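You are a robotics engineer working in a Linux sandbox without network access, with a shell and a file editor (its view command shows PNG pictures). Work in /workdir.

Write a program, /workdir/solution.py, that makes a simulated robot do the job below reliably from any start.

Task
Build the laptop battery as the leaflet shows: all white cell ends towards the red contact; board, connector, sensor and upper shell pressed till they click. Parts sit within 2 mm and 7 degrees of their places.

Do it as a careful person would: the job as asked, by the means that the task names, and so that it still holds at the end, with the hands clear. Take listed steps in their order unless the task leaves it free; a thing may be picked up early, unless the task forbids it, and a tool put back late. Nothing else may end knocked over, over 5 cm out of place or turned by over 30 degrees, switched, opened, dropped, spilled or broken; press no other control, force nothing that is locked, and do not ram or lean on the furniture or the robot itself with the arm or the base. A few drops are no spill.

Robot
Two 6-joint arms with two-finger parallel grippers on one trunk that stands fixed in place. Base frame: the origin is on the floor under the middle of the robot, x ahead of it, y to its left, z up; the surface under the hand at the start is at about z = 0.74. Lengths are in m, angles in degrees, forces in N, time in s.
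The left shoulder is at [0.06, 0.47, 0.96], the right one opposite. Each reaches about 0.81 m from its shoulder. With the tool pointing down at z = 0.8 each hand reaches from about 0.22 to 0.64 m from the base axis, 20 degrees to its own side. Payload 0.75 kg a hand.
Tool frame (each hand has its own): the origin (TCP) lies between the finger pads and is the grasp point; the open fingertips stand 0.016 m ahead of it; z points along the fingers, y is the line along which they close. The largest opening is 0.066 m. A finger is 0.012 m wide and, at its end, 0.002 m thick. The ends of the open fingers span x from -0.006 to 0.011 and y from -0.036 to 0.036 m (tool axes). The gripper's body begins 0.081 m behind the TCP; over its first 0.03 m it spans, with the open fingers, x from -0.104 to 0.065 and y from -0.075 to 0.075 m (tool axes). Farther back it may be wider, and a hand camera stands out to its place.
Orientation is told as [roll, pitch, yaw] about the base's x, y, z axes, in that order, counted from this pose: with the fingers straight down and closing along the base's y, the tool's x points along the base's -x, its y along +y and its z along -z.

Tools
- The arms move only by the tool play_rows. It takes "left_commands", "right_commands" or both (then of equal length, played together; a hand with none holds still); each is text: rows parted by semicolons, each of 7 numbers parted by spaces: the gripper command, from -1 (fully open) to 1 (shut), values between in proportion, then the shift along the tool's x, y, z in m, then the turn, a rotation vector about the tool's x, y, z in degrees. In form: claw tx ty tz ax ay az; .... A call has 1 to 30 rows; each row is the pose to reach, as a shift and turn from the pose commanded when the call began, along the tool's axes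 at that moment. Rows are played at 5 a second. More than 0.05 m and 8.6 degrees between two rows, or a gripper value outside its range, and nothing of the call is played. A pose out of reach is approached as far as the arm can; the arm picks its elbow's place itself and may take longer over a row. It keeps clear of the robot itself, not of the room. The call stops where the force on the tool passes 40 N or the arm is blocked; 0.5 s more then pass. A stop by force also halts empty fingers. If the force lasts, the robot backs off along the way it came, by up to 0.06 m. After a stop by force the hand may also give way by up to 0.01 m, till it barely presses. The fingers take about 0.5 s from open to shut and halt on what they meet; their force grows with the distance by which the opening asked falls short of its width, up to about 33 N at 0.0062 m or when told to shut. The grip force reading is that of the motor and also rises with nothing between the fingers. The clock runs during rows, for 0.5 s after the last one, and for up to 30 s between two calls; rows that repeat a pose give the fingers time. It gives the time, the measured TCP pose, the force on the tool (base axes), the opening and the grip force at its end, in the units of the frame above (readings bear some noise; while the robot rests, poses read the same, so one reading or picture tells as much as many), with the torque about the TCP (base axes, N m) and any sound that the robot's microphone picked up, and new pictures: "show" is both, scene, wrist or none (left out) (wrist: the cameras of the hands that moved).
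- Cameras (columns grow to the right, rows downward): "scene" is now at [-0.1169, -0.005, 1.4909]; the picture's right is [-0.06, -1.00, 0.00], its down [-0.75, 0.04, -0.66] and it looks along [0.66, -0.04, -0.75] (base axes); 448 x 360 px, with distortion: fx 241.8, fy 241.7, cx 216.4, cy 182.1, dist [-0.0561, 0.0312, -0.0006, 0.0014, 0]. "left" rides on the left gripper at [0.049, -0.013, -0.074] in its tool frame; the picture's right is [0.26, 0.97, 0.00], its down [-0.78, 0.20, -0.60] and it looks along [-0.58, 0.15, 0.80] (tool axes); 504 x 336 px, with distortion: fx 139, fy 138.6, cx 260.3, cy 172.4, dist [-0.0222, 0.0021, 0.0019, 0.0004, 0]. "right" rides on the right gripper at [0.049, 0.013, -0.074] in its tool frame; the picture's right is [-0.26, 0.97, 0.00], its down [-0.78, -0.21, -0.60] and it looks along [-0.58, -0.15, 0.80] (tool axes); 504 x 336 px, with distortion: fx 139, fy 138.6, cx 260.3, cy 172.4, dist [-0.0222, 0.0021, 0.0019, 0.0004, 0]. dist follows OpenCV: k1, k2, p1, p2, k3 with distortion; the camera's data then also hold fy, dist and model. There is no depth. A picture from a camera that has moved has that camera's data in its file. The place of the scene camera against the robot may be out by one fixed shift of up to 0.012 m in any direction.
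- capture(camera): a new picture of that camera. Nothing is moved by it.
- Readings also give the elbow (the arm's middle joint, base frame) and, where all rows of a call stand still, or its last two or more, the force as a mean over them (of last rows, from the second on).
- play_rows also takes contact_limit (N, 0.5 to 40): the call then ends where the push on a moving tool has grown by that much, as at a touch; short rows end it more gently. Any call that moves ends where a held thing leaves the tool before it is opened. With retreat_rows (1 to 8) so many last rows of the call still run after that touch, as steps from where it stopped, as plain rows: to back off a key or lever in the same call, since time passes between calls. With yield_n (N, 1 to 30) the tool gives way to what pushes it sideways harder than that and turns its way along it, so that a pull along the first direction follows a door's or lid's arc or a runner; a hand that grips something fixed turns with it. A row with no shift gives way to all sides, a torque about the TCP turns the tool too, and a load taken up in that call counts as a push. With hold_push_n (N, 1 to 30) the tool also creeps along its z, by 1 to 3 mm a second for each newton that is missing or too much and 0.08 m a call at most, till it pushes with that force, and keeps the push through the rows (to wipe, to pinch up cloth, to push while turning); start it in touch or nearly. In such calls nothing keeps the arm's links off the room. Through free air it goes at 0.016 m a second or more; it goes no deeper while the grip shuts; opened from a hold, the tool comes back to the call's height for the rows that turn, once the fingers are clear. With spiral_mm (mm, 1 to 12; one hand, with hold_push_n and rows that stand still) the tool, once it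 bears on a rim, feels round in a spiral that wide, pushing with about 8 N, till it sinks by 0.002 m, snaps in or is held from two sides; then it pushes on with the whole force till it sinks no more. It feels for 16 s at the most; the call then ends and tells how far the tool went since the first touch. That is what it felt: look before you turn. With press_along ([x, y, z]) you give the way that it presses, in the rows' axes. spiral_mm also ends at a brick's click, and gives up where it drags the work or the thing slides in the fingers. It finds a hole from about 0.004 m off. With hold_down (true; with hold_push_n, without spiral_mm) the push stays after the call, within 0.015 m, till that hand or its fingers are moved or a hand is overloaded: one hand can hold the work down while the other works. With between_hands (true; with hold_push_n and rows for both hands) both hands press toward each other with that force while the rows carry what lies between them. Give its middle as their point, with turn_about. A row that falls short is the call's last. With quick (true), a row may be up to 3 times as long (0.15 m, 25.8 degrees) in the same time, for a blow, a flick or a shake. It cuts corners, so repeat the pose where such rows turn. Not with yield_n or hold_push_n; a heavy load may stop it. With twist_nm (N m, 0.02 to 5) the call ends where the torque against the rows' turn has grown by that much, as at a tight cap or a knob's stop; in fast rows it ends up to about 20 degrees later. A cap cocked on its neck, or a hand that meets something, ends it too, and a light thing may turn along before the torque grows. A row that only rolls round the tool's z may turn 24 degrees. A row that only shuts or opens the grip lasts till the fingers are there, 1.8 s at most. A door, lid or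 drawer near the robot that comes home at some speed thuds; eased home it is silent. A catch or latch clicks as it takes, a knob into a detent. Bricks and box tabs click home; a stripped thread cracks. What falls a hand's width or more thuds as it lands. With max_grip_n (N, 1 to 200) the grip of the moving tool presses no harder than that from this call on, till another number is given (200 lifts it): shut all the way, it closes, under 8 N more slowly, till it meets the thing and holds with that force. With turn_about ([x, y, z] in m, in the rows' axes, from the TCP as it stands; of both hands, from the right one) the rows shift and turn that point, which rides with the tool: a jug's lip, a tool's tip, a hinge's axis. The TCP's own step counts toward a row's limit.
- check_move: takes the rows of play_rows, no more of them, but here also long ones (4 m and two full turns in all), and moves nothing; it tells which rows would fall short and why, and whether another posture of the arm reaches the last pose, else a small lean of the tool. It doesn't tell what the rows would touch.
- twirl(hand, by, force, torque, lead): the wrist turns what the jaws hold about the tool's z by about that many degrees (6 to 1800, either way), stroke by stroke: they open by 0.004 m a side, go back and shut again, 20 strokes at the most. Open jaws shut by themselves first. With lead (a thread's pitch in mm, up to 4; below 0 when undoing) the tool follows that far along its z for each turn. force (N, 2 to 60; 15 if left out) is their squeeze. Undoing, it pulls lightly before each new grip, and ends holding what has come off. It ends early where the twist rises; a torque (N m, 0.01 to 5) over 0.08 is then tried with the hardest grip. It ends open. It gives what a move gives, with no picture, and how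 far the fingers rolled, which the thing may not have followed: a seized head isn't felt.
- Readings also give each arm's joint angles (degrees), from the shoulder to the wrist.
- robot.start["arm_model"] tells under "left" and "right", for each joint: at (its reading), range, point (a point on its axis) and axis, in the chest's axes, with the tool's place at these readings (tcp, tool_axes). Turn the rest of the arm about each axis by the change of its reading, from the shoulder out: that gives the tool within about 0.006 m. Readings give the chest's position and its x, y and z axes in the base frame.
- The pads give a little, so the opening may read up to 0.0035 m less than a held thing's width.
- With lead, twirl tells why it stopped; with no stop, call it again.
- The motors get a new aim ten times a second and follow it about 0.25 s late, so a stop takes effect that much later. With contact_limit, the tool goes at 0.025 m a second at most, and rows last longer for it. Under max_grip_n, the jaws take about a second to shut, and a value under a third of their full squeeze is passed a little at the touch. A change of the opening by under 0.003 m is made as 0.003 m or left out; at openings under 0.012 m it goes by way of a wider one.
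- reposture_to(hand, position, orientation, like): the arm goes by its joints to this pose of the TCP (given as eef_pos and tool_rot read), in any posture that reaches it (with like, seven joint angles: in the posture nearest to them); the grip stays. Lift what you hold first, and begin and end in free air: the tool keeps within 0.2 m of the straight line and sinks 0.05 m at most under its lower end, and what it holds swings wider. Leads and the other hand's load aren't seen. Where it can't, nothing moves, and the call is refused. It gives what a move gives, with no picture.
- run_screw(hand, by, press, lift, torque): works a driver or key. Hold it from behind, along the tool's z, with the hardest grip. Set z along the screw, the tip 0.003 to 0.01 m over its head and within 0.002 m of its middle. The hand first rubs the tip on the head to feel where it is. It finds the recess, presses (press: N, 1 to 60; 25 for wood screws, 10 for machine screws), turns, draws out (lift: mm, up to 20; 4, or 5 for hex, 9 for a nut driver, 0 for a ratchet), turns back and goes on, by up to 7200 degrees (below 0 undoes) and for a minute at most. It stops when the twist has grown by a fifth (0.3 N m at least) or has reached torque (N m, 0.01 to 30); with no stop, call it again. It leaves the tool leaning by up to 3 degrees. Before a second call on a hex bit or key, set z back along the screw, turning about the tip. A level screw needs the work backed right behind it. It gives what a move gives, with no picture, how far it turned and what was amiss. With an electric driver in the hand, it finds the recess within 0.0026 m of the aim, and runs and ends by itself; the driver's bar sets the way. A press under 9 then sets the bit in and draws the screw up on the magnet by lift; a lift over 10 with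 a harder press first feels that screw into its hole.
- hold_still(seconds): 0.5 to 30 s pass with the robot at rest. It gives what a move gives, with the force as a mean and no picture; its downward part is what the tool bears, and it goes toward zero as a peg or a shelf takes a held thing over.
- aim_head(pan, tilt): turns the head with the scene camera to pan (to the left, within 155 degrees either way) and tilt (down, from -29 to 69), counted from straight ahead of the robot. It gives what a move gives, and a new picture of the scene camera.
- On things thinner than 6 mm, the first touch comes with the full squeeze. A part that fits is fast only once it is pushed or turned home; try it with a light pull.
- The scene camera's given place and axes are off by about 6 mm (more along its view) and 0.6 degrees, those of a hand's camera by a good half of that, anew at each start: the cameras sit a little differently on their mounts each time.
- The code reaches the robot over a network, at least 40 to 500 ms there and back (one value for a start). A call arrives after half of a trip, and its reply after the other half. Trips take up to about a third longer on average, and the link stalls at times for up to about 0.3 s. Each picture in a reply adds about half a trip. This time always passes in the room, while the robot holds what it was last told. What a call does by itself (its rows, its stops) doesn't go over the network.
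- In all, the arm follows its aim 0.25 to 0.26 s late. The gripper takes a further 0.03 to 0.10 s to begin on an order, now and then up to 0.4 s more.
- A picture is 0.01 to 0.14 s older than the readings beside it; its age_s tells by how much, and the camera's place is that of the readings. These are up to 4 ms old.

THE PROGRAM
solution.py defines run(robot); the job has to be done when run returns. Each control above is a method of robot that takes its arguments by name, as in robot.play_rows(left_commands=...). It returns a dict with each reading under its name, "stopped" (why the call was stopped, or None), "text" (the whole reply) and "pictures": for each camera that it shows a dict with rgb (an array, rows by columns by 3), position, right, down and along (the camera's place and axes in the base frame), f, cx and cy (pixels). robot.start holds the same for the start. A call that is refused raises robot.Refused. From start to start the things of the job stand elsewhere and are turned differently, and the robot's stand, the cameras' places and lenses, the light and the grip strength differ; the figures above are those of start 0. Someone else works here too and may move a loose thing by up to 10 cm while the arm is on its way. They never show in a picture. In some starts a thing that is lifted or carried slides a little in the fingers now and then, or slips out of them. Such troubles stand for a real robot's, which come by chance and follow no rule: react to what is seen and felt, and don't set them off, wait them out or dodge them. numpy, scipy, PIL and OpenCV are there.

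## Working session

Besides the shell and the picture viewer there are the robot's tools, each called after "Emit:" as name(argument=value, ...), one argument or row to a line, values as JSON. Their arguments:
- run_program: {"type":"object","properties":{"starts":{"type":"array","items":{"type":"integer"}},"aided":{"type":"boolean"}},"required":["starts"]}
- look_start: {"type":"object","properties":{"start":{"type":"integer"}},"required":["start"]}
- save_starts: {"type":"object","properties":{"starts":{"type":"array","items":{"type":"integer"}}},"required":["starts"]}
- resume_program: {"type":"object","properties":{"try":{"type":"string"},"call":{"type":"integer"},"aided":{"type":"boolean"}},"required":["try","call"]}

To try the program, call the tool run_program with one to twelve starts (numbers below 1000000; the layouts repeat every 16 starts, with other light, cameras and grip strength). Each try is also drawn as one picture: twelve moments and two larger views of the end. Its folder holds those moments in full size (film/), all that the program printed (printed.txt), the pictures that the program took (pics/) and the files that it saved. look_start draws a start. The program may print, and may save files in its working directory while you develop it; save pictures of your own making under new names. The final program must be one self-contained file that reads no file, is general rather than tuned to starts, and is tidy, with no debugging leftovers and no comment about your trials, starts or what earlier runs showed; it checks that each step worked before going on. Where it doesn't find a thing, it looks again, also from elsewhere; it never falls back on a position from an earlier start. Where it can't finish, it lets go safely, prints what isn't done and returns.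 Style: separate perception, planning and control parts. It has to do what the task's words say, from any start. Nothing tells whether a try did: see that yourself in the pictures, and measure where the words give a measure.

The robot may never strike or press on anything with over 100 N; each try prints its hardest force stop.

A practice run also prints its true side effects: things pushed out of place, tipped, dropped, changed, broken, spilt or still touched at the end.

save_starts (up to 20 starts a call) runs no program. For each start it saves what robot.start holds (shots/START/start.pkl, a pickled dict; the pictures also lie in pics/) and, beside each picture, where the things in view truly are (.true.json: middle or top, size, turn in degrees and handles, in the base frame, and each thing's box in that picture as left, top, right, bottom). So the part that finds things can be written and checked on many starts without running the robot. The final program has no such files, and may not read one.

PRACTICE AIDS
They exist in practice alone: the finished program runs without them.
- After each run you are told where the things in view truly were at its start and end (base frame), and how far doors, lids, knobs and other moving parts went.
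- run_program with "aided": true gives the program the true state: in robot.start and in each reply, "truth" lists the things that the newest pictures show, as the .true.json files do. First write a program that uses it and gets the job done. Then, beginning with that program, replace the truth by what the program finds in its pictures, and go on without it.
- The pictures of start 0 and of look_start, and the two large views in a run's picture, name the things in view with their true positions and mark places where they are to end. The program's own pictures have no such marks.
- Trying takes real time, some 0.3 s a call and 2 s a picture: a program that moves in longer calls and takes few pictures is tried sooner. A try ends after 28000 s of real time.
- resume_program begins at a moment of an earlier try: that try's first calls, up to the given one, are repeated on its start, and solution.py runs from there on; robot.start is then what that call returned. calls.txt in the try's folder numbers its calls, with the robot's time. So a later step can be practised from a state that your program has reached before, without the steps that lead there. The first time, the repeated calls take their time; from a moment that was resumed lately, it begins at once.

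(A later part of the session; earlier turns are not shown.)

```bash
cd /workdir; ls; wc -l src/*.py dev/trace.py; cat dev/build; ls runs | tail -30
```

```text
__pycache__
bak
dev
pics
runs
shots
solution.py
src
start0
v
   172 src/a_geom.py
   162 src/b_models.py
   272 src/c_fit.py
   235 src/d_detect.py
   206 src/d_find.py
   144 src/e_kin.py
   395 src/f_plan.py
   121 src/g_arm.py
   226 src/h_handle.py
   173 src/i_fit.py
   112 src/j_job.py
    87 dev/trace.py
  2305 total
#!/bin/bash
cd /workdir; cat src/a_*.py src/[b-z]_*.py dev/trace.py "$@" > solution.py; python3 -m py_compile solution.py
011_start4
011_start6
012_start16
012_start17
012_start18
012_start19
012_start20
012_start21
012_start22
012_start23
012_start24
012_start25
012_start26
012_start27
013_start28
013_start29
013_start33
014_start34
014_start35
014_start36
014_start37
014_start38
014_start39
014_start40
014_start41
014_start42
014_start43
014_start44
014_start45
015_start0
```

```bash
cd /workdir; cat src/a_geom.py src/b_models.py
```

```text
import collections
import functools
import itertools
import re

import cv2
import numpy as np
from scipy import sparse
from scipy.sparse.linalg import splu
from scipy.spatial import ConvexHull
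from scipy.spatial.transform import Rotation

# ======================================================================================
# Geometry. Lengths are in mm, angles in degrees, poses are 4 x 4 matrices.
# ======================================================================================

X, Y, Z = np.eye(3)
TABLE_Z = 740.0


def unit(v):
    return np.asarray(v, float) / np.linalg.norm(v)


def pose(R=np.eye(3), t=(0, 0, 0)):
    T = np.eye(4)
    T[:3, :3], T[:3, 3] = R, t
    return T


def shift(*t):
    return pose(t=t[0] if len(t) == 1 else t)


def turn(axis, angle=1.0):
    return pose(cv2.Rodrigues(np.radians(np.asarray(axis, float) * angle))[0])


def inv(T):
    return np.linalg.inv(T)


def apply(T, points):
    """Points moved by a pose, or by each of a stack of poses."""
    offset = T[:3, 3] if T.ndim == 2 else T[..., None, :3, 3]
    return np.asarray(points, float) @ np.swapaxes(T[..., :3, :3], -1, -2) + offset


def from_vector(v):
    """The pose for a shift and a rotation vector."""
    return shift(v[:3]) @ turn(v[3:])


def to_vector(T):
    return np.r_[T[:3, 3], Rotation.from_matrix(T[:3, :3]).as_rotvec(degrees=True)]


def about(frame, v):
    """The motion v, told in the given frame, as a motion of the frame's parent."""
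    return frame @ from_vector(v) @ inv(frame)


def distance(A, B):
    """How far two poses lie apart, in mm and degrees."""
    v = to_vector(inv(A) @ B)
    return np.linalg.norm(v[:3]), np.linalg.norm(v[3:])


def between(A, B, step=30.0, angle=6.0):
    """Poses along the straight way from A to B, without A."""
    v = to_vector(inv(A) @ B)
    count = int(max(np.linalg.norm(v[:3]) / step, np.linalg.norm(v[3:]) / angle)) + 1
    return [A @ from_vector(v * k / count) for k in range(1, count + 1)]


def swing(a, b):
    """The least turn that takes direction a to direction b."""
    axis = np.cross(a, b)
    return turn(axis / (np.linalg.norm(axis) + 1e-12), np.degrees(np.arctan2(np.linalg.norm(axis), a @ b)))


def heading(v):
    return np.degrees(np.arctan2(v[1], v[0]))


def wrap(angle):
    return (angle + 180.0) % 360.0 - 180.0


class Shape:
    """Coloured convex solids and the edges that they show in a picture."""

    CORNERS = np.array(list(itertools.product((0, 1), repeat=3)))
    BOX_EDGES = np.array([(a, a | b) for a in range(8) for b in (1, 2, 4) if not a & b])

    def __init__(self):
        self.planes, self.colours, self.corners = [], [], []
        self.edges = np.zeros((0, 2, 3))

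    def box(self, x, y, z, colour, edges=True):
        span = np.sort(np.array([x, y, z], float))
        corners = span[np.arange(3), self.CORNERS]
        self.planes.append(np.c_[np.r_[np.eye(3), -np.eye(3)], np.r_[-span[:, 1], span[:, 0]]])
        self.colours.append(colour)
        self.corners.append(corners)
        return self.lines(corners[self.BOX_EDGES]) if edges else self

    def hull(self, points, colour):
        self.planes.append(np.unique(ConvexHull(points).equations.round(4), axis=0))
        self.colours.append(colour)
        self.corners.append(np.array(points, float))
        return self

    def patch(self, x, y, z, colour):
        """A flat mark on a face; the span across the face is a single number."""
        spans = [np.array(s, float) if np.ndim(s) else s + np.array([-0.01, 0.01]) for s in (x, y, z)]
        edges = Shape().box(*spans, colour).edges
        flat = [np.ndim(s) for s in (x, y, z)].index(0)
        return self.box(*spans, colour, False).lines(edges[(edges[:, :, flat] == spans[flat][0]).all(1)])

    def lines(self, edges):
        self.edges = np.concatenate([self.edges, np.asarray(edges, float)])
        return self

    def radius(self):
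        return np.linalg.norm(np.concatenate(self.corners), axis=1).max()

    def outline(self, eye):
        """The edges for an eye at that place."""
        return self.edges

    def clearance(self, points):
        """At least how far points lie outside the solids."""
        return np.min([(points @ planes[:, :3].T + planes[:, 3]).max(-1) for planes in self.planes], 0)

    def cast(self, eye, rays, shrink=0.0):
        """Where each ray first enters a solid (in ray lengths), its colour and its normal."""
        first = np.full(len(rays), np.inf)
        colour, normal = np.zeros((2, len(rays), 3))
        for planes, tone in zip(self.planes, self.colours):
            slope = rays @ planes[:, :3].T
            slope[slope == 0] = 1e-9
            t = -(planes[:, :3] @ eye + planes[:, 3] + shrink) / slope
            entry = np.where(slope < 0, t, -np.inf)
            near = entry.max(1)
            hit = (near < np.where(slope > 0, t, np.inf).min(1)) & (near > 0) & (near < first)
            first[hit], colour[hit] = near[hit], tone
            normal[hit] = planes[entry[hit].argmax(1), :3]
        return first, colour, normal


class Rod(Shape):
    """A round bar along y, in lengths of different colours."""

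    SIDES = 24

    def __init__(self, radius, ends, colours):
        super().__init__()
        angles = np.arange(self.SIDES) * 2 * np.pi / self.SIDES
        ring = 1.005 * radius * np.c_[np.cos(angles), np.zeros(self.SIDES), np.sin(angles)]
        self.rings = [ring + y * Y for y in ends]
        for first, second, colour in zip(self.rings, self.rings[1:], colours):
            self.hull(np.r_[first, second], colour)
        for ring in self.rings:
            self.lines(np.stack([ring, np.roll(ring, 1, 0)], 1))

    def outline(self, eye):
        across = self.rings[0][:, ::2] - eye[::2]
        bearing = (across[:, 0] * eye[2] - across[:, 1] * eye[0]) / np.linalg.norm(across, axis=1)
        return np.r_[self.edges, [(first[k], second[k]) for k in (bearing.argmin(), bearing.argmax())
                                  for first, second in zip(self.rings, self.rings[1:])]]
# ======================================================================================
# What the things look like. Every part has its origin in its middle and, when it is in
# place, the axes of the base frame. Tones are told against a table of TABLE_TONE.
# ======================================================================================

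TABLE_TONE = np.array([130.0, 130.0, 130.0])
GREY, DARK, BLACK, METAL = (122, 121, 121), (58, 58, 58), (45, 44, 43), (200, 196, 190)
RED, WHITE, LABEL, PINK = (190, 72, 68), (222, 217, 206), (230, 230, 225), (185, 125, 140)
YELLOW, BLUE, ORANGE, GREEN = (205, 177, 55), (75, 115, 192), (225, 132, 65), (68, 156, 91)


def finger_shape(side):
    """One finger of a shut gripper in the tool frame; its inner face is toed in."""
    def inner(x, z):
        return x, side * (0.1 + 0.102 * (16 - z)), z

    def outer(x, z):
        return x, side * (1.5 + 0.44 * (16 - max(z, -38))), z

    face = [(7.8, 16), (-2.1, 16), (-24.6, -45), (18.1, -38)]
    loop = [(19 + 6.8 * np.cos(a), -51.5 + 6.8 * np.sin(a)) for a in np.radians([-90, -60, -30, 0, 25, 50])]
    shape = Shape().box((-19, 17.3), (side * 6.8, side * 24.5), (-85, -57), BLACK, False)
    for corners in (face + [(-25.6, -57), (18.1, -57)], loop + [face[3], (0, -57)]):
        shape.hull([f(*corner) for corner in corners for f in (inner, outer)], BLACK)
    return shape.lines([(inner(*face[0]), inner(*face[1])), (inner(*face[1]), inner(*face[2])),
                        (inner(*face[0]), inner(*face[3])), (outer(*face[0]), outer(*face[3])),
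                        (inner(*face[0]), outer(*face[0])), (inner(1, -0.8), inner(-17.6, -53.7)),
                        (inner(1, -0.8), inner(9, -42))])


OPEN = 66.0
DOWN = np.diag([-1.0, 1, -1, 1])
TIP = shift(3, 0, 16)
FINGERS = {side: finger_shape(side) for side in (-1, 1)}


def fingers(tool, gap):
    return [(shape, tool @ shift(0, side * gap / 2, 0)) for side, shape in FINGERS.items()]


def grey(tone):
    return tone, tone, tone


def shell_shape():
    """The lower shell; its origin is on the table under its middle."""
    shape = Shape().box((-28, 15.75), (-112, 112), (0, 2.05), grey(108), False)
    shape.box((15.75, 28), (-112, 112), (0, 2.05), grey(52), False)
    shape.box((28, 34), (-112, 112), (-1, 0), grey(75), False)
    for k in (-1, 1):
        shape.box((k * 26.65, k * 28), (-112, 112), (0, 9), grey(105), False)
        shape.box((-28, 28), (k * 110.65, k * 112), (0, 9), grey(105), False)
        shape.box((k * 25, k * 26.65), (-110.65, 110.65), (0, 11.1), grey(112), False)
        shape.box((-26.65, 26.65), (k * 109.1, k * 110.65), (0, 11.1), grey(112), False)
        shape.box((-25, 15.75), (k * 107.55, k * 109.1), (2.05, 8.25), DARK if k > 0 else RED)
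    for x, y, z in (28, 112, (0, 9)), (26.65, 110.65, (9, 11.1)), (25, 109.1, (2.05, 11.1)):
        shape.lines(Shape().box((-x, x), (-y, y), z, GREY).edges)
    shape.box((15.75, 18), (-109.1, 109.1), (2.05, 11), GREY)
    for y in (-102.2, -99.45), (-82.75, -79.95), (-75.15, -72.4), (-37.7, -34), (-2.1, 0.6), (101.45, 104.2):
        shape.box((18, 25), y, (2.05, 9.7), grey(110))
    for y in (-70, 0, 70):
        shape.box((-6.1, -3.1), (y - 32.65, y + 32.65), (2.05, 10.5), grey(135))
        for k, x in itertools.product((-1, 1), ((-25, -23.2), (13.95, 15.75))):
            shape.box(x, (y + k * 32.65, y + k * 31.1), (2.05, 4), grey(70))
    return shape


def nest_shape():
    shape = Shape().box((34.15, 39.55), (-113, 113), (0, 4.25), METAL)
    for k in (-1, 1):
        for x in (-34.15, 34.15), (34.15, 39.55):
            shape.box(x, (k * 113, k * 128), (0, 4.25), METAL)
        for x in (-34.15, -28.87), (28.87, 34.15):
            shape.box(x, (k * 96.3, k * 113), (0, 4.25), METAL)
    return shape


SHELL, NEST = shell_shape(), nest_shape()
SHELL_SOLID = Shape().box((-28, 28), (-112, 112), (0, 11.1), GREY).box((-34, 39.5), (-128, 128), (0, 4.25), GREY)
FLOOR, RIM, REST_HEIGHT = 2.05, 11.1, 6.0


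UPRIGHT, FACE_UP, FACE_DOWN = np.eye(4), turn(Y, 90), turn(Y, -90)


def turned(rest, step=180):
    return [turn(Z, angle) @ rest for angle in range(0, 360, step)]


class Kind:
    """A kind of part.
    places: where it goes in the lower shell (x, y, turn).
    mark: what shows of it from afar: a colour, and the middle, height, width and length of a patch.
    rests, falls: how it lies along that patch when laid out, and how else after a fall.
    alike: turns that change nothing. twins: turns that change only its looks.
    mouth, tilt: how high over its seat it meets its neighbours, and how steeply it is led in."""

    def __init__(self, name, shape, half, places, mark, rests, falls=(), alike=(UPRIGHT,), twins=(),
                 mouth=7.65, tilt=10.0, clicks=True, base=FLOOR):
        self.name, self.shape, self.half = name, shape, np.array(half, float)
        self.places = [shift(x, y, base + half[2]) @ turn(Z, angle) for x, y, angle in places]
        self.mark, self.rests, self.falls = mark, rests, list(falls)
        self.alike, self.twins = np.array(alike), np.array([UPRIGHT, *twins])
        self.mouth, self.tilt, self.clicks = mouth, tilt, clicks
        self.cloud = self.half * np.array(list(itertools.product((-1, 1), np.linspace(-1, 1, 3 + int(half[1] / 8)), (-1, 1))))
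        self.solid = Shape().hull(np.concatenate(shape.corners), GREY)


def contact(name, colour, places):
    shape = Shape().box((-2, 2), (-20, 20), (-9, 9), colour)
    for k in (-1, 1):
        shape.patch(2 * k, (-16.8, 16.8), (-6.8, 5.3), 0.4 * np.array(colour) + 85)
    return Kind(name, shape, (2, 20, 9), [(-4.6, y, 90) for y in places], (colour, (0, 0, 0), 22, 6, 40),
                [UPRIGHT], turned(FACE_UP), turned(UPRIGHT), mouth=RIM - FLOOR, clicks=False)


CHIPS = -32.0, 0.0, 32.0


def board_shape():
    shape = Shape().box((-1, 1), (-50, 50), (-4.4, 9), YELLOW).box((-3.1, 3.1), (-50, 50), (-9, -4.4), grey(68))
    for k, y in itertools.product((-1, 1), CHIPS):
        shape.box((k, 2.55 * k), (y - 6.9, y + 6.9), (-2.2, 6), grey(78))
    return shape


PIN_PITCH = 4.1


def connector_shape():
    shape = Shape().box((-3, 3), (-17, 17), (-12, 12), BLUE)
    for y in PIN_PITCH * np.arange(-3, 4):
        shape.box((-2, 2), (y - 0.8, y + 0.8), (12, 12.02), (200, 180, 130), False)
    return shape


def sensor_shape():
    return Shape().box((-3, 3), (-8, 8), (-9, 9), ORANGE).patch(-3, (-4.9, 4.9), (-2.4, 5.6), (190, 185, 180))


def lid_shape():
    shape = Shape().box((-28, 28), (-112, 112), (-7.5, 7.5), grey(114))
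    return shape.patch((-20.05, 14.15), (-25.4, 95.15), 7.5, LABEL).patch((17.8, 25.3), (-72.4, -37.7), 7.5, BLACK)


MINUS = contact("minus contact", grey(50), [105])
BRIDGE = contact("bridge contact", WHITE, [35, -35])
PLUS = contact("plus contact", RED, [-105])
BOARD = Kind("control board", board_shape(), (2, 50, 9), [(21.5, 51.0, 0)], (YELLOW, (0, 0, 2), 7, 14, 100),
             turned(FACE_UP), turned(FACE_DOWN), twins=[turn(X, 180)], tilt=3.5)
CONNECTOR = Kind("connector", connector_shape(), (3, 17, 12), [(21.5, -55.05, 0)], (BLUE, (0, 0, 0), 7, 24, 34),
                 turned(FACE_UP), twins=[turn(X, 180)])
SENSOR = Kind("heat sensor", sensor_shape(), (3, 8, 9), [(21.5, -91.1, 0)], (ORANGE, (0, 0, 0), 7, 18, 18),
              turned(FACE_UP, 90), turned(FACE_DOWN, 90)[:2], twins=[turn(X, a) for a in (90, 180, 270)], tilt=17.0)
CELL = Kind("battery cell", Rod(9, (-32.5, -23.7, 32.5), (WHITE, GREEN)), (9, 32.5, 9),
            [(x, y, 0) for x in (6.35, -15.55) for y in (70, 0, -70)], (GREEN, (0, 4.4, 0), 11, 18, 56),
            turned(UPRIGHT), alike=[turn(Y, angle) for angle in range(0, 360, 10)], twins=[turn(Z, 180)],
            mouth=18.0, tilt=8.0, clicks=False)
LID = Kind("upper battery shell", lid_shape(), (28, 112, 7.5), [(0, 0, 0)], (LABEL, (-3, 35, 7.5), 15, 34, 120),
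           turned(UPRIGHT), twins=[turn(Z, 180)], mouth=17.0, tilt=0.7, base=9.0)
CONTACTS = MINUS, BRIDGE, PLUS
KINDS = *CONTACTS, BOARD, CONNECTOR, SENSOR, CELL, LID
```

```bash
cd /workdir; cat src/e_kin.py src/g_arm.py
```

```text
# ======================================================================================
# Kinematics, and where the tool truly is
# ======================================================================================

class Chain:
    """Kinematics of one arm. The joints are waist, shoulder, elbow, forearm roll, wrist
    pitch and wrist roll; all functions take stacks of postures or poses."""

    UPPER, FORE, HAND = np.array([59.5, 0.0, 300.0]), 300.0, 200.0
    LOW = np.array([-170, -100, 24, -170, 10, -171])
    HIGH = np.array([170, 69.3, 148, 170, 122, 171])
    WEIGHT = np.array([1, 2, 1, 1, 1, 1])
    STIFFNESS = np.array([0.75, 4.6, 4.0, 0.18, 0.65, 0.18])  # N m for each degree

    def __init__(self, shoulder):
        self.shoulder = np.asarray(shoulder, float)

    @staticmethod
    def spin(axis, angles):
        c, s = np.cos(np.radians(angles)), np.sin(np.radians(angles))
        i, j = (axis + 1) % 3, (axis + 2) % 3
        R = np.zeros(np.shape(angles) + (3, 3))
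        R[..., axis, axis], R[..., i, i], R[..., j, j], R[..., j, i], R[..., i, j] = 1, c, c, s, -s
        return R

    def forward(self, q):
        q = np.moveaxis(np.asarray(q, float), -1, 0)
        waist = self.spin(2, q[0])
        fore = waist @ self.spin(1, q[1] + q[2])
        R = fore @ self.spin(2, q[3]) @ self.spin(1, q[4]) @ self.spin(2, q[5])
        T = np.zeros(R.shape[:-2] + (4, 4))
        T[..., :3, :3], T[..., 3, 3] = R, 1
        T[..., :3, 3] = (self.shoulder + waist @ self.spin(1, q[1]) @ self.UPPER
                         + self.FORE * fore[..., 2] + self.HAND * R[..., 2])
        return T

    def inverse(self, T):
        """Postures for tool poses. A pose beyond the reach gives an elbow below its range."""
        R = T[..., :3, :3]
        x, y, z = np.moveaxis(T[..., :3, 3] - self.HAND * R[..., 2] - self.shoulder, -1, 0)
        upper, offset = np.linalg.norm(self.UPPER), np.arctan2(self.UPPER[0], self.UPPER[2])
        cos = ((x * x + y * y + z * z - upper ** 2 - self.FORE ** 2) / (2 * upper * self.FORE)).clip(-1, 1)
        bend = np.arccos(cos)
        lift = np.arctan2(np.hypot(x, y), z) - np.arctan2(self.FORE * np.sin(bend), upper + self.FORE * cos)
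        waist, shoulder, elbow = np.degrees([np.arctan2(y, x), lift - offset, bend + offset])
        M = np.swapaxes(self.spin(2, waist) @ self.spin(1, shoulder + elbow), -1, -2) @ R
        wrist = np.degrees([np.arctan2(M[..., 1, 2], M[..., 0, 2]), np.arccos(M[..., 2, 2].clip(-1, 1)),
                            np.arctan2(M[..., 2, 1], -M[..., 2, 0])])
        return np.stack([waist, shoulder, elbow, *wrist], -1)

    def give(self, q, force):
        """How far the joints give way when the fingertips push with a force."""
        tips = (self.forward(q + 0.01 * np.r_[np.zeros((1, 6)), np.eye(6)]) @ TIP)[:, :3, 3]
        return (tips[1:] - tips[0]) / np.radians(0.01) / 1000 @ force / self.STIFFNESS

    def margin(self, q):
        """Degrees that are left to the nearest joint limit; those of the shoulder count double."""
        return (np.minimum(q - self.LOW, self.HIGH - q) * self.WEIGHT).min(-1)

    def limited(self, q):
        return np.clip(q, self.LOW - 3 / self.WEIGHT, self.HIGH + 2 / self.WEIGHT ** 2)


class Calibration:
    """A Kalman filter for how the true tool pose differs from the read one: joint offsets, a
    shift of the shoulder and of the tool, sag, and a rest that holds only near one posture."""

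    LASTING = np.array([1.4, 0.4, 0.5, 3.0, 2.5, 2.5, 10.0, 10.0, 3.0, 1.0, 0.7, 1.0, 0.4, 0.4, 0.5])
    LOCAL = np.array([0.7, 0.7, 0.7, 0.3, 0.3, 0.3])

    def __init__(self, chain):
        self.chain, self.q = chain, np.zeros(6)
        self.x = np.zeros(21)
        self.P = np.diag(np.r_[self.LASTING, self.LOCAL] ** 2)

    @staticmethod
    def offsets(q, x):
        upper, fore, hand = np.sin(np.radians([q[..., 1], q[..., 1] + q[..., 2], q[..., 1] + q[..., 2] + q[..., 4]]))
        load = np.stack([0 * fore, 0.6 * (upper + fore) - 1, fore - 1, 0 * fore, hand, 0 * fore], -1)
        return x[:6] + load * x[[12, 12, 13, 13, 14, 14]]

    def tool(self, q, x=None):
        """The true tool pose at these joint readings."""
        x = self.x if x is None else x
        return shift(x[6:9]) @ self.chain.forward(q + self.offsets(q, x)) @ shift(x[9:12]) @ from_vector(x[15:])

    def posture(self, T):
        """The joint readings at which the tool truly has that pose."""
        x = self.x
        q = self.chain.inverse(shift(-x[6:9]) @ T @ inv(shift(x[9:12]) @ from_vector(x[15:])))
        return q - self.offsets(q - self.offsets(q, x), x)

    def margin(self, T):
        return self.chain.margin(self.posture(T))

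    def move_to(self, q):
        keep = np.r_[np.ones(15), np.full(6, np.exp(-np.linalg.norm((q - self.q) / [20, 20, 30, 60, 60, 90])))]
        self.q, self.x = q, self.x * keep
        self.P = self.P * np.outer(keep, keep) + np.diag(np.r_[np.zeros(15), self.LOCAL ** 2] * (1 - keep ** 2))

    def jacobian(self):
        back = inv(self.tool(self.q))
        return np.array([to_vector(back @ self.tool(self.q, self.x + 0.01 * e)) for e in np.eye(21)]).T * 100

    def doubt(self):
        """A matrix that turns six unit normal numbers into an error of the tool pose."""
        J = self.jacobian()
        return np.linalg.cholesky(J @ self.P @ J.T + np.eye(6) * 0.02 ** 2)

    def learn(self, found, covariance):
        """Take in what a picture told about those six numbers."""
        gain = self.P @ self.jacobian().T @ np.linalg.inv(self.doubt()).T
        self.x = self.x + gain @ found
        self.P = self.P - gain @ (np.eye(6) - covariance) @ gain.T


class Lag:
    """A Kalman filter for how far each joint rests from its command: it sags under the arm's
    weight, and friction holds it back against the way that it last went."""

    USUAL = np.array([[0, 0, 0.08, 0], [0, -1.0, 0.15, 0.85], [0, -0.4, 0.2, 0.2],
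                      [0, 0, 0.12, 0], [0, -0.1, 0.23, 0], [0, 0, 0.14, 0]])
    DOUBT = np.array([[0.1, 0, 0.1, 0], [0.2, 0.7, 0.1, 0.3], [0.2, 0.4, 0.1, 0.15],
                      [0.1, 0, 0.1, 0], [0.2, 0.3, 0.1, 0], [0.1, 0, 0.1, 0]])

    def __init__(self):
        self.x, self.P = self.USUAL.copy(), self.DOUBT[:, None] ** 2 * np.eye(4)

    @staticmethod
    def terms(q, way):
        upper, fore, hand = np.sin(np.radians([q[1] + 11, q[1] + q[2], q[1] + q[2] + q[4]]))
        load = np.array([0, 0.7 * upper + 0.3 * fore, fore, 0, hand, 0])
        return np.c_[np.ones(6), load, way, way * load]

    def expected(self, q, way):
        return (self.terms(q, way) * self.x).sum(1)

    def learn(self, q, way, lag, travelled):
        self.P = self.P + np.diag([1, 0, 0.05, 0]) * (0.07 ** 2 + 0.1 ** 2 * min(travelled / 20, 1))
        terms = self.terms(q, way)
        spread = np.einsum("jab,jb->ja", self.P, terms)
        gain = spread / ((spread * terms).sum(1, keepdims=True) + 0.15 ** 2)
        self.x = self.x + gain * np.clip(lag - self.expected(q, way), -1, 1)[:, None]
        self.P = self.P - gain[:, :, None] * spread[:, None]
# ======================================================================================
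# Control of one arm
# ======================================================================================

class Trouble(Exception):
    """A step did not go as planned."""


class Arm:
    """Moves one arm so that its tool truly gets where it is wanted, and takes its pictures."""

    def __init__(self, robot, side):
        self.robot, self.side, self.sign = robot, side, 1 if side == "left" else -1
        shoulder = np.add(robot.start["chest position"], robot.start["arm_model"][side]["point"][1])
        self.chain = Chain(1000 * shoulder)
        self.calibration, self.lag = Calibration(self.chain), Lag()
        self.way, self.opening, self.command = np.zeros(6), OPEN, None
        self.gain, self.clicks = 1.0, 0
        self.read(robot.start)
        self.mount = inv(self.told) @ View(robot.start["pictures"][side]).told

    def read(self, reply):
        turned = Rotation.from_euler("xyz", reply[self.side + "_tool_rot"], degrees=True).as_matrix()
        self.told = pose(turned, 1000 * np.array(reply[self.side + "_eef_pos"])) @ DOWN
        self.q = self.chain.inverse(self.told)
        self.gap = 1000 * reply[self.side + "_finger_gap"]
        self.force = np.linalg.norm(reply[self.side + "_wrist_force"])
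        self.calibration.move_to(self.q)
        self.reply = reply

    @property
    def tool(self):
        return self.calibration.tool(self.q)

    def solids(self):
        return fingers(self.tool, self.gap) + [(BODY, self.tool)]

    def anchor(self):
        """Rows count from the commanded pose, which is known only after a move to a given pose."""
        q = self.q + self.lag.expected(self.q, np.zeros(6))
        self.command, self.way = self.chain.forward(self.chain.limited(q)), np.zeros(6)
        angles = Rotation.from_matrix((self.command @ DOWN)[:3, :3]).as_euler("xyz", degrees=True)
        self.read(self.robot.reposture_to(hand=self.side, position=self.command[:3, 3] / 1000, orientation=angles,
                                          like=self.reply[self.side + "_joint angles"]))

    def commands(self, postures):
        """Commanded poses, near enough to each other, that make up for sag and friction."""
        poses, last = [self.command], self.q
        for q in postures:
            self.way = np.where(abs(q - last) > 0.04, np.sign(q - last), self.way)
            goal = self.chain.limited(q + self.lag.expected(q, self.way))
            poses += between(poses[-1], self.chain.forward(goal), 48, 8.4)
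            last = q
        return poses[1:]

    def run(self, postures, rest=1, free=True, show=False):
        """Pass through joint postures. In free air, the rest of the lag is learnt."""
        if self.command is None:
            self.anchor()
        start, poses = self.q, self.commands(postures)
        poses += [poses[-1] if poses else self.command] * (rest + show)
        while poses:
            steps = [to_vector(inv(self.command) @ T) for T in poses[:20]]
            rows = ";".join("%.4f %.6f %.6f %.6f %.4f %.4f %.4f" % (1 - 2 * self.opening / OPEN, *v[:3] / 1000, *v[3:])
                            for v in steps)
            self.command, poses = poses[len(steps) - 1], poses[len(steps):]
            extra = {"show": "wrist"} if show and not poses else {}
            reply = self.robot.play_rows(**{self.side + "_commands": rows}, **extra)
            self.read(reply)
            trace_call(self, free)  #dev
            self.clicks += bool(re.search("heard.*(snap|click)", reply["text"]))
            if reply["stopped"]:
                self.command = None
                raise Trouble("the %s arm was stopped" % self.side)
        if free and len(postures):
            self.lag.learn(self.q, self.way, self.chain.inverse(self.command) - self.q, abs(self.q - start).max())
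        return self.view() if show else None

    def view(self):
        picture = self.reply["pictures"].get(self.side) or self.robot.capture(camera=self.side)["pictures"][self.side]
        view = View(picture, self.gain)
        view.arm, view.q, view.gap = self, self.q, self.gap
        trace_view(view)  #dev
        return self.place(view)

    def place(self, view):
        """Give one of this arm's pictures its pose, by what is now known of the arm."""
        self.calibration.move_to(view.q)
        view.tool = self.calibration.tool(view.q)
        view.pose = view.tool @ self.mount
        return view

    def move(self, goal, step=30.0, **how):
        return self.run(self.calibration.posture(np.array(between(self.tool, goal, step))), **how)

    def bear(self, goal, force, rows=2, **how):
        """Aim for a pose and, as far as something is in the way, push on it with a force."""
        q = self.calibration.posture(goal)
        start = self.q if self.command is None else self.chain.inverse(self.command) - self.lag.expected(self.q, self.way)
        end = q + self.chain.give(q, force)
        return self.run(start + np.linspace(0, 1, rows + 1)[1:, None] * (end - start), free=False, **how)

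    def relax(self):
        """Stay in place and push on nothing."""
        self.way = np.zeros(6)
        self.run([self.q], free=False)

    def miss(self, goal, point=TIP):
        """From where a point of the tool is to where it would be at the goal."""
        return (goal @ point)[:3, 3] - (self.tool @ point)[:3, 3]

    def settle(self, goal, tolerance=0.8, point=TIP, tries=4):
        """The joints stick and slip, so a pose is approached again until it is met."""
        for _ in range(tries):
            if np.linalg.norm(self.miss(goal, point) / tolerance) < 1:
                return
            self.move(goal)

    def grip(self, opening, rest=3, show=False):
        self.opening = opening
        return self.run([], rest, show=show)
```

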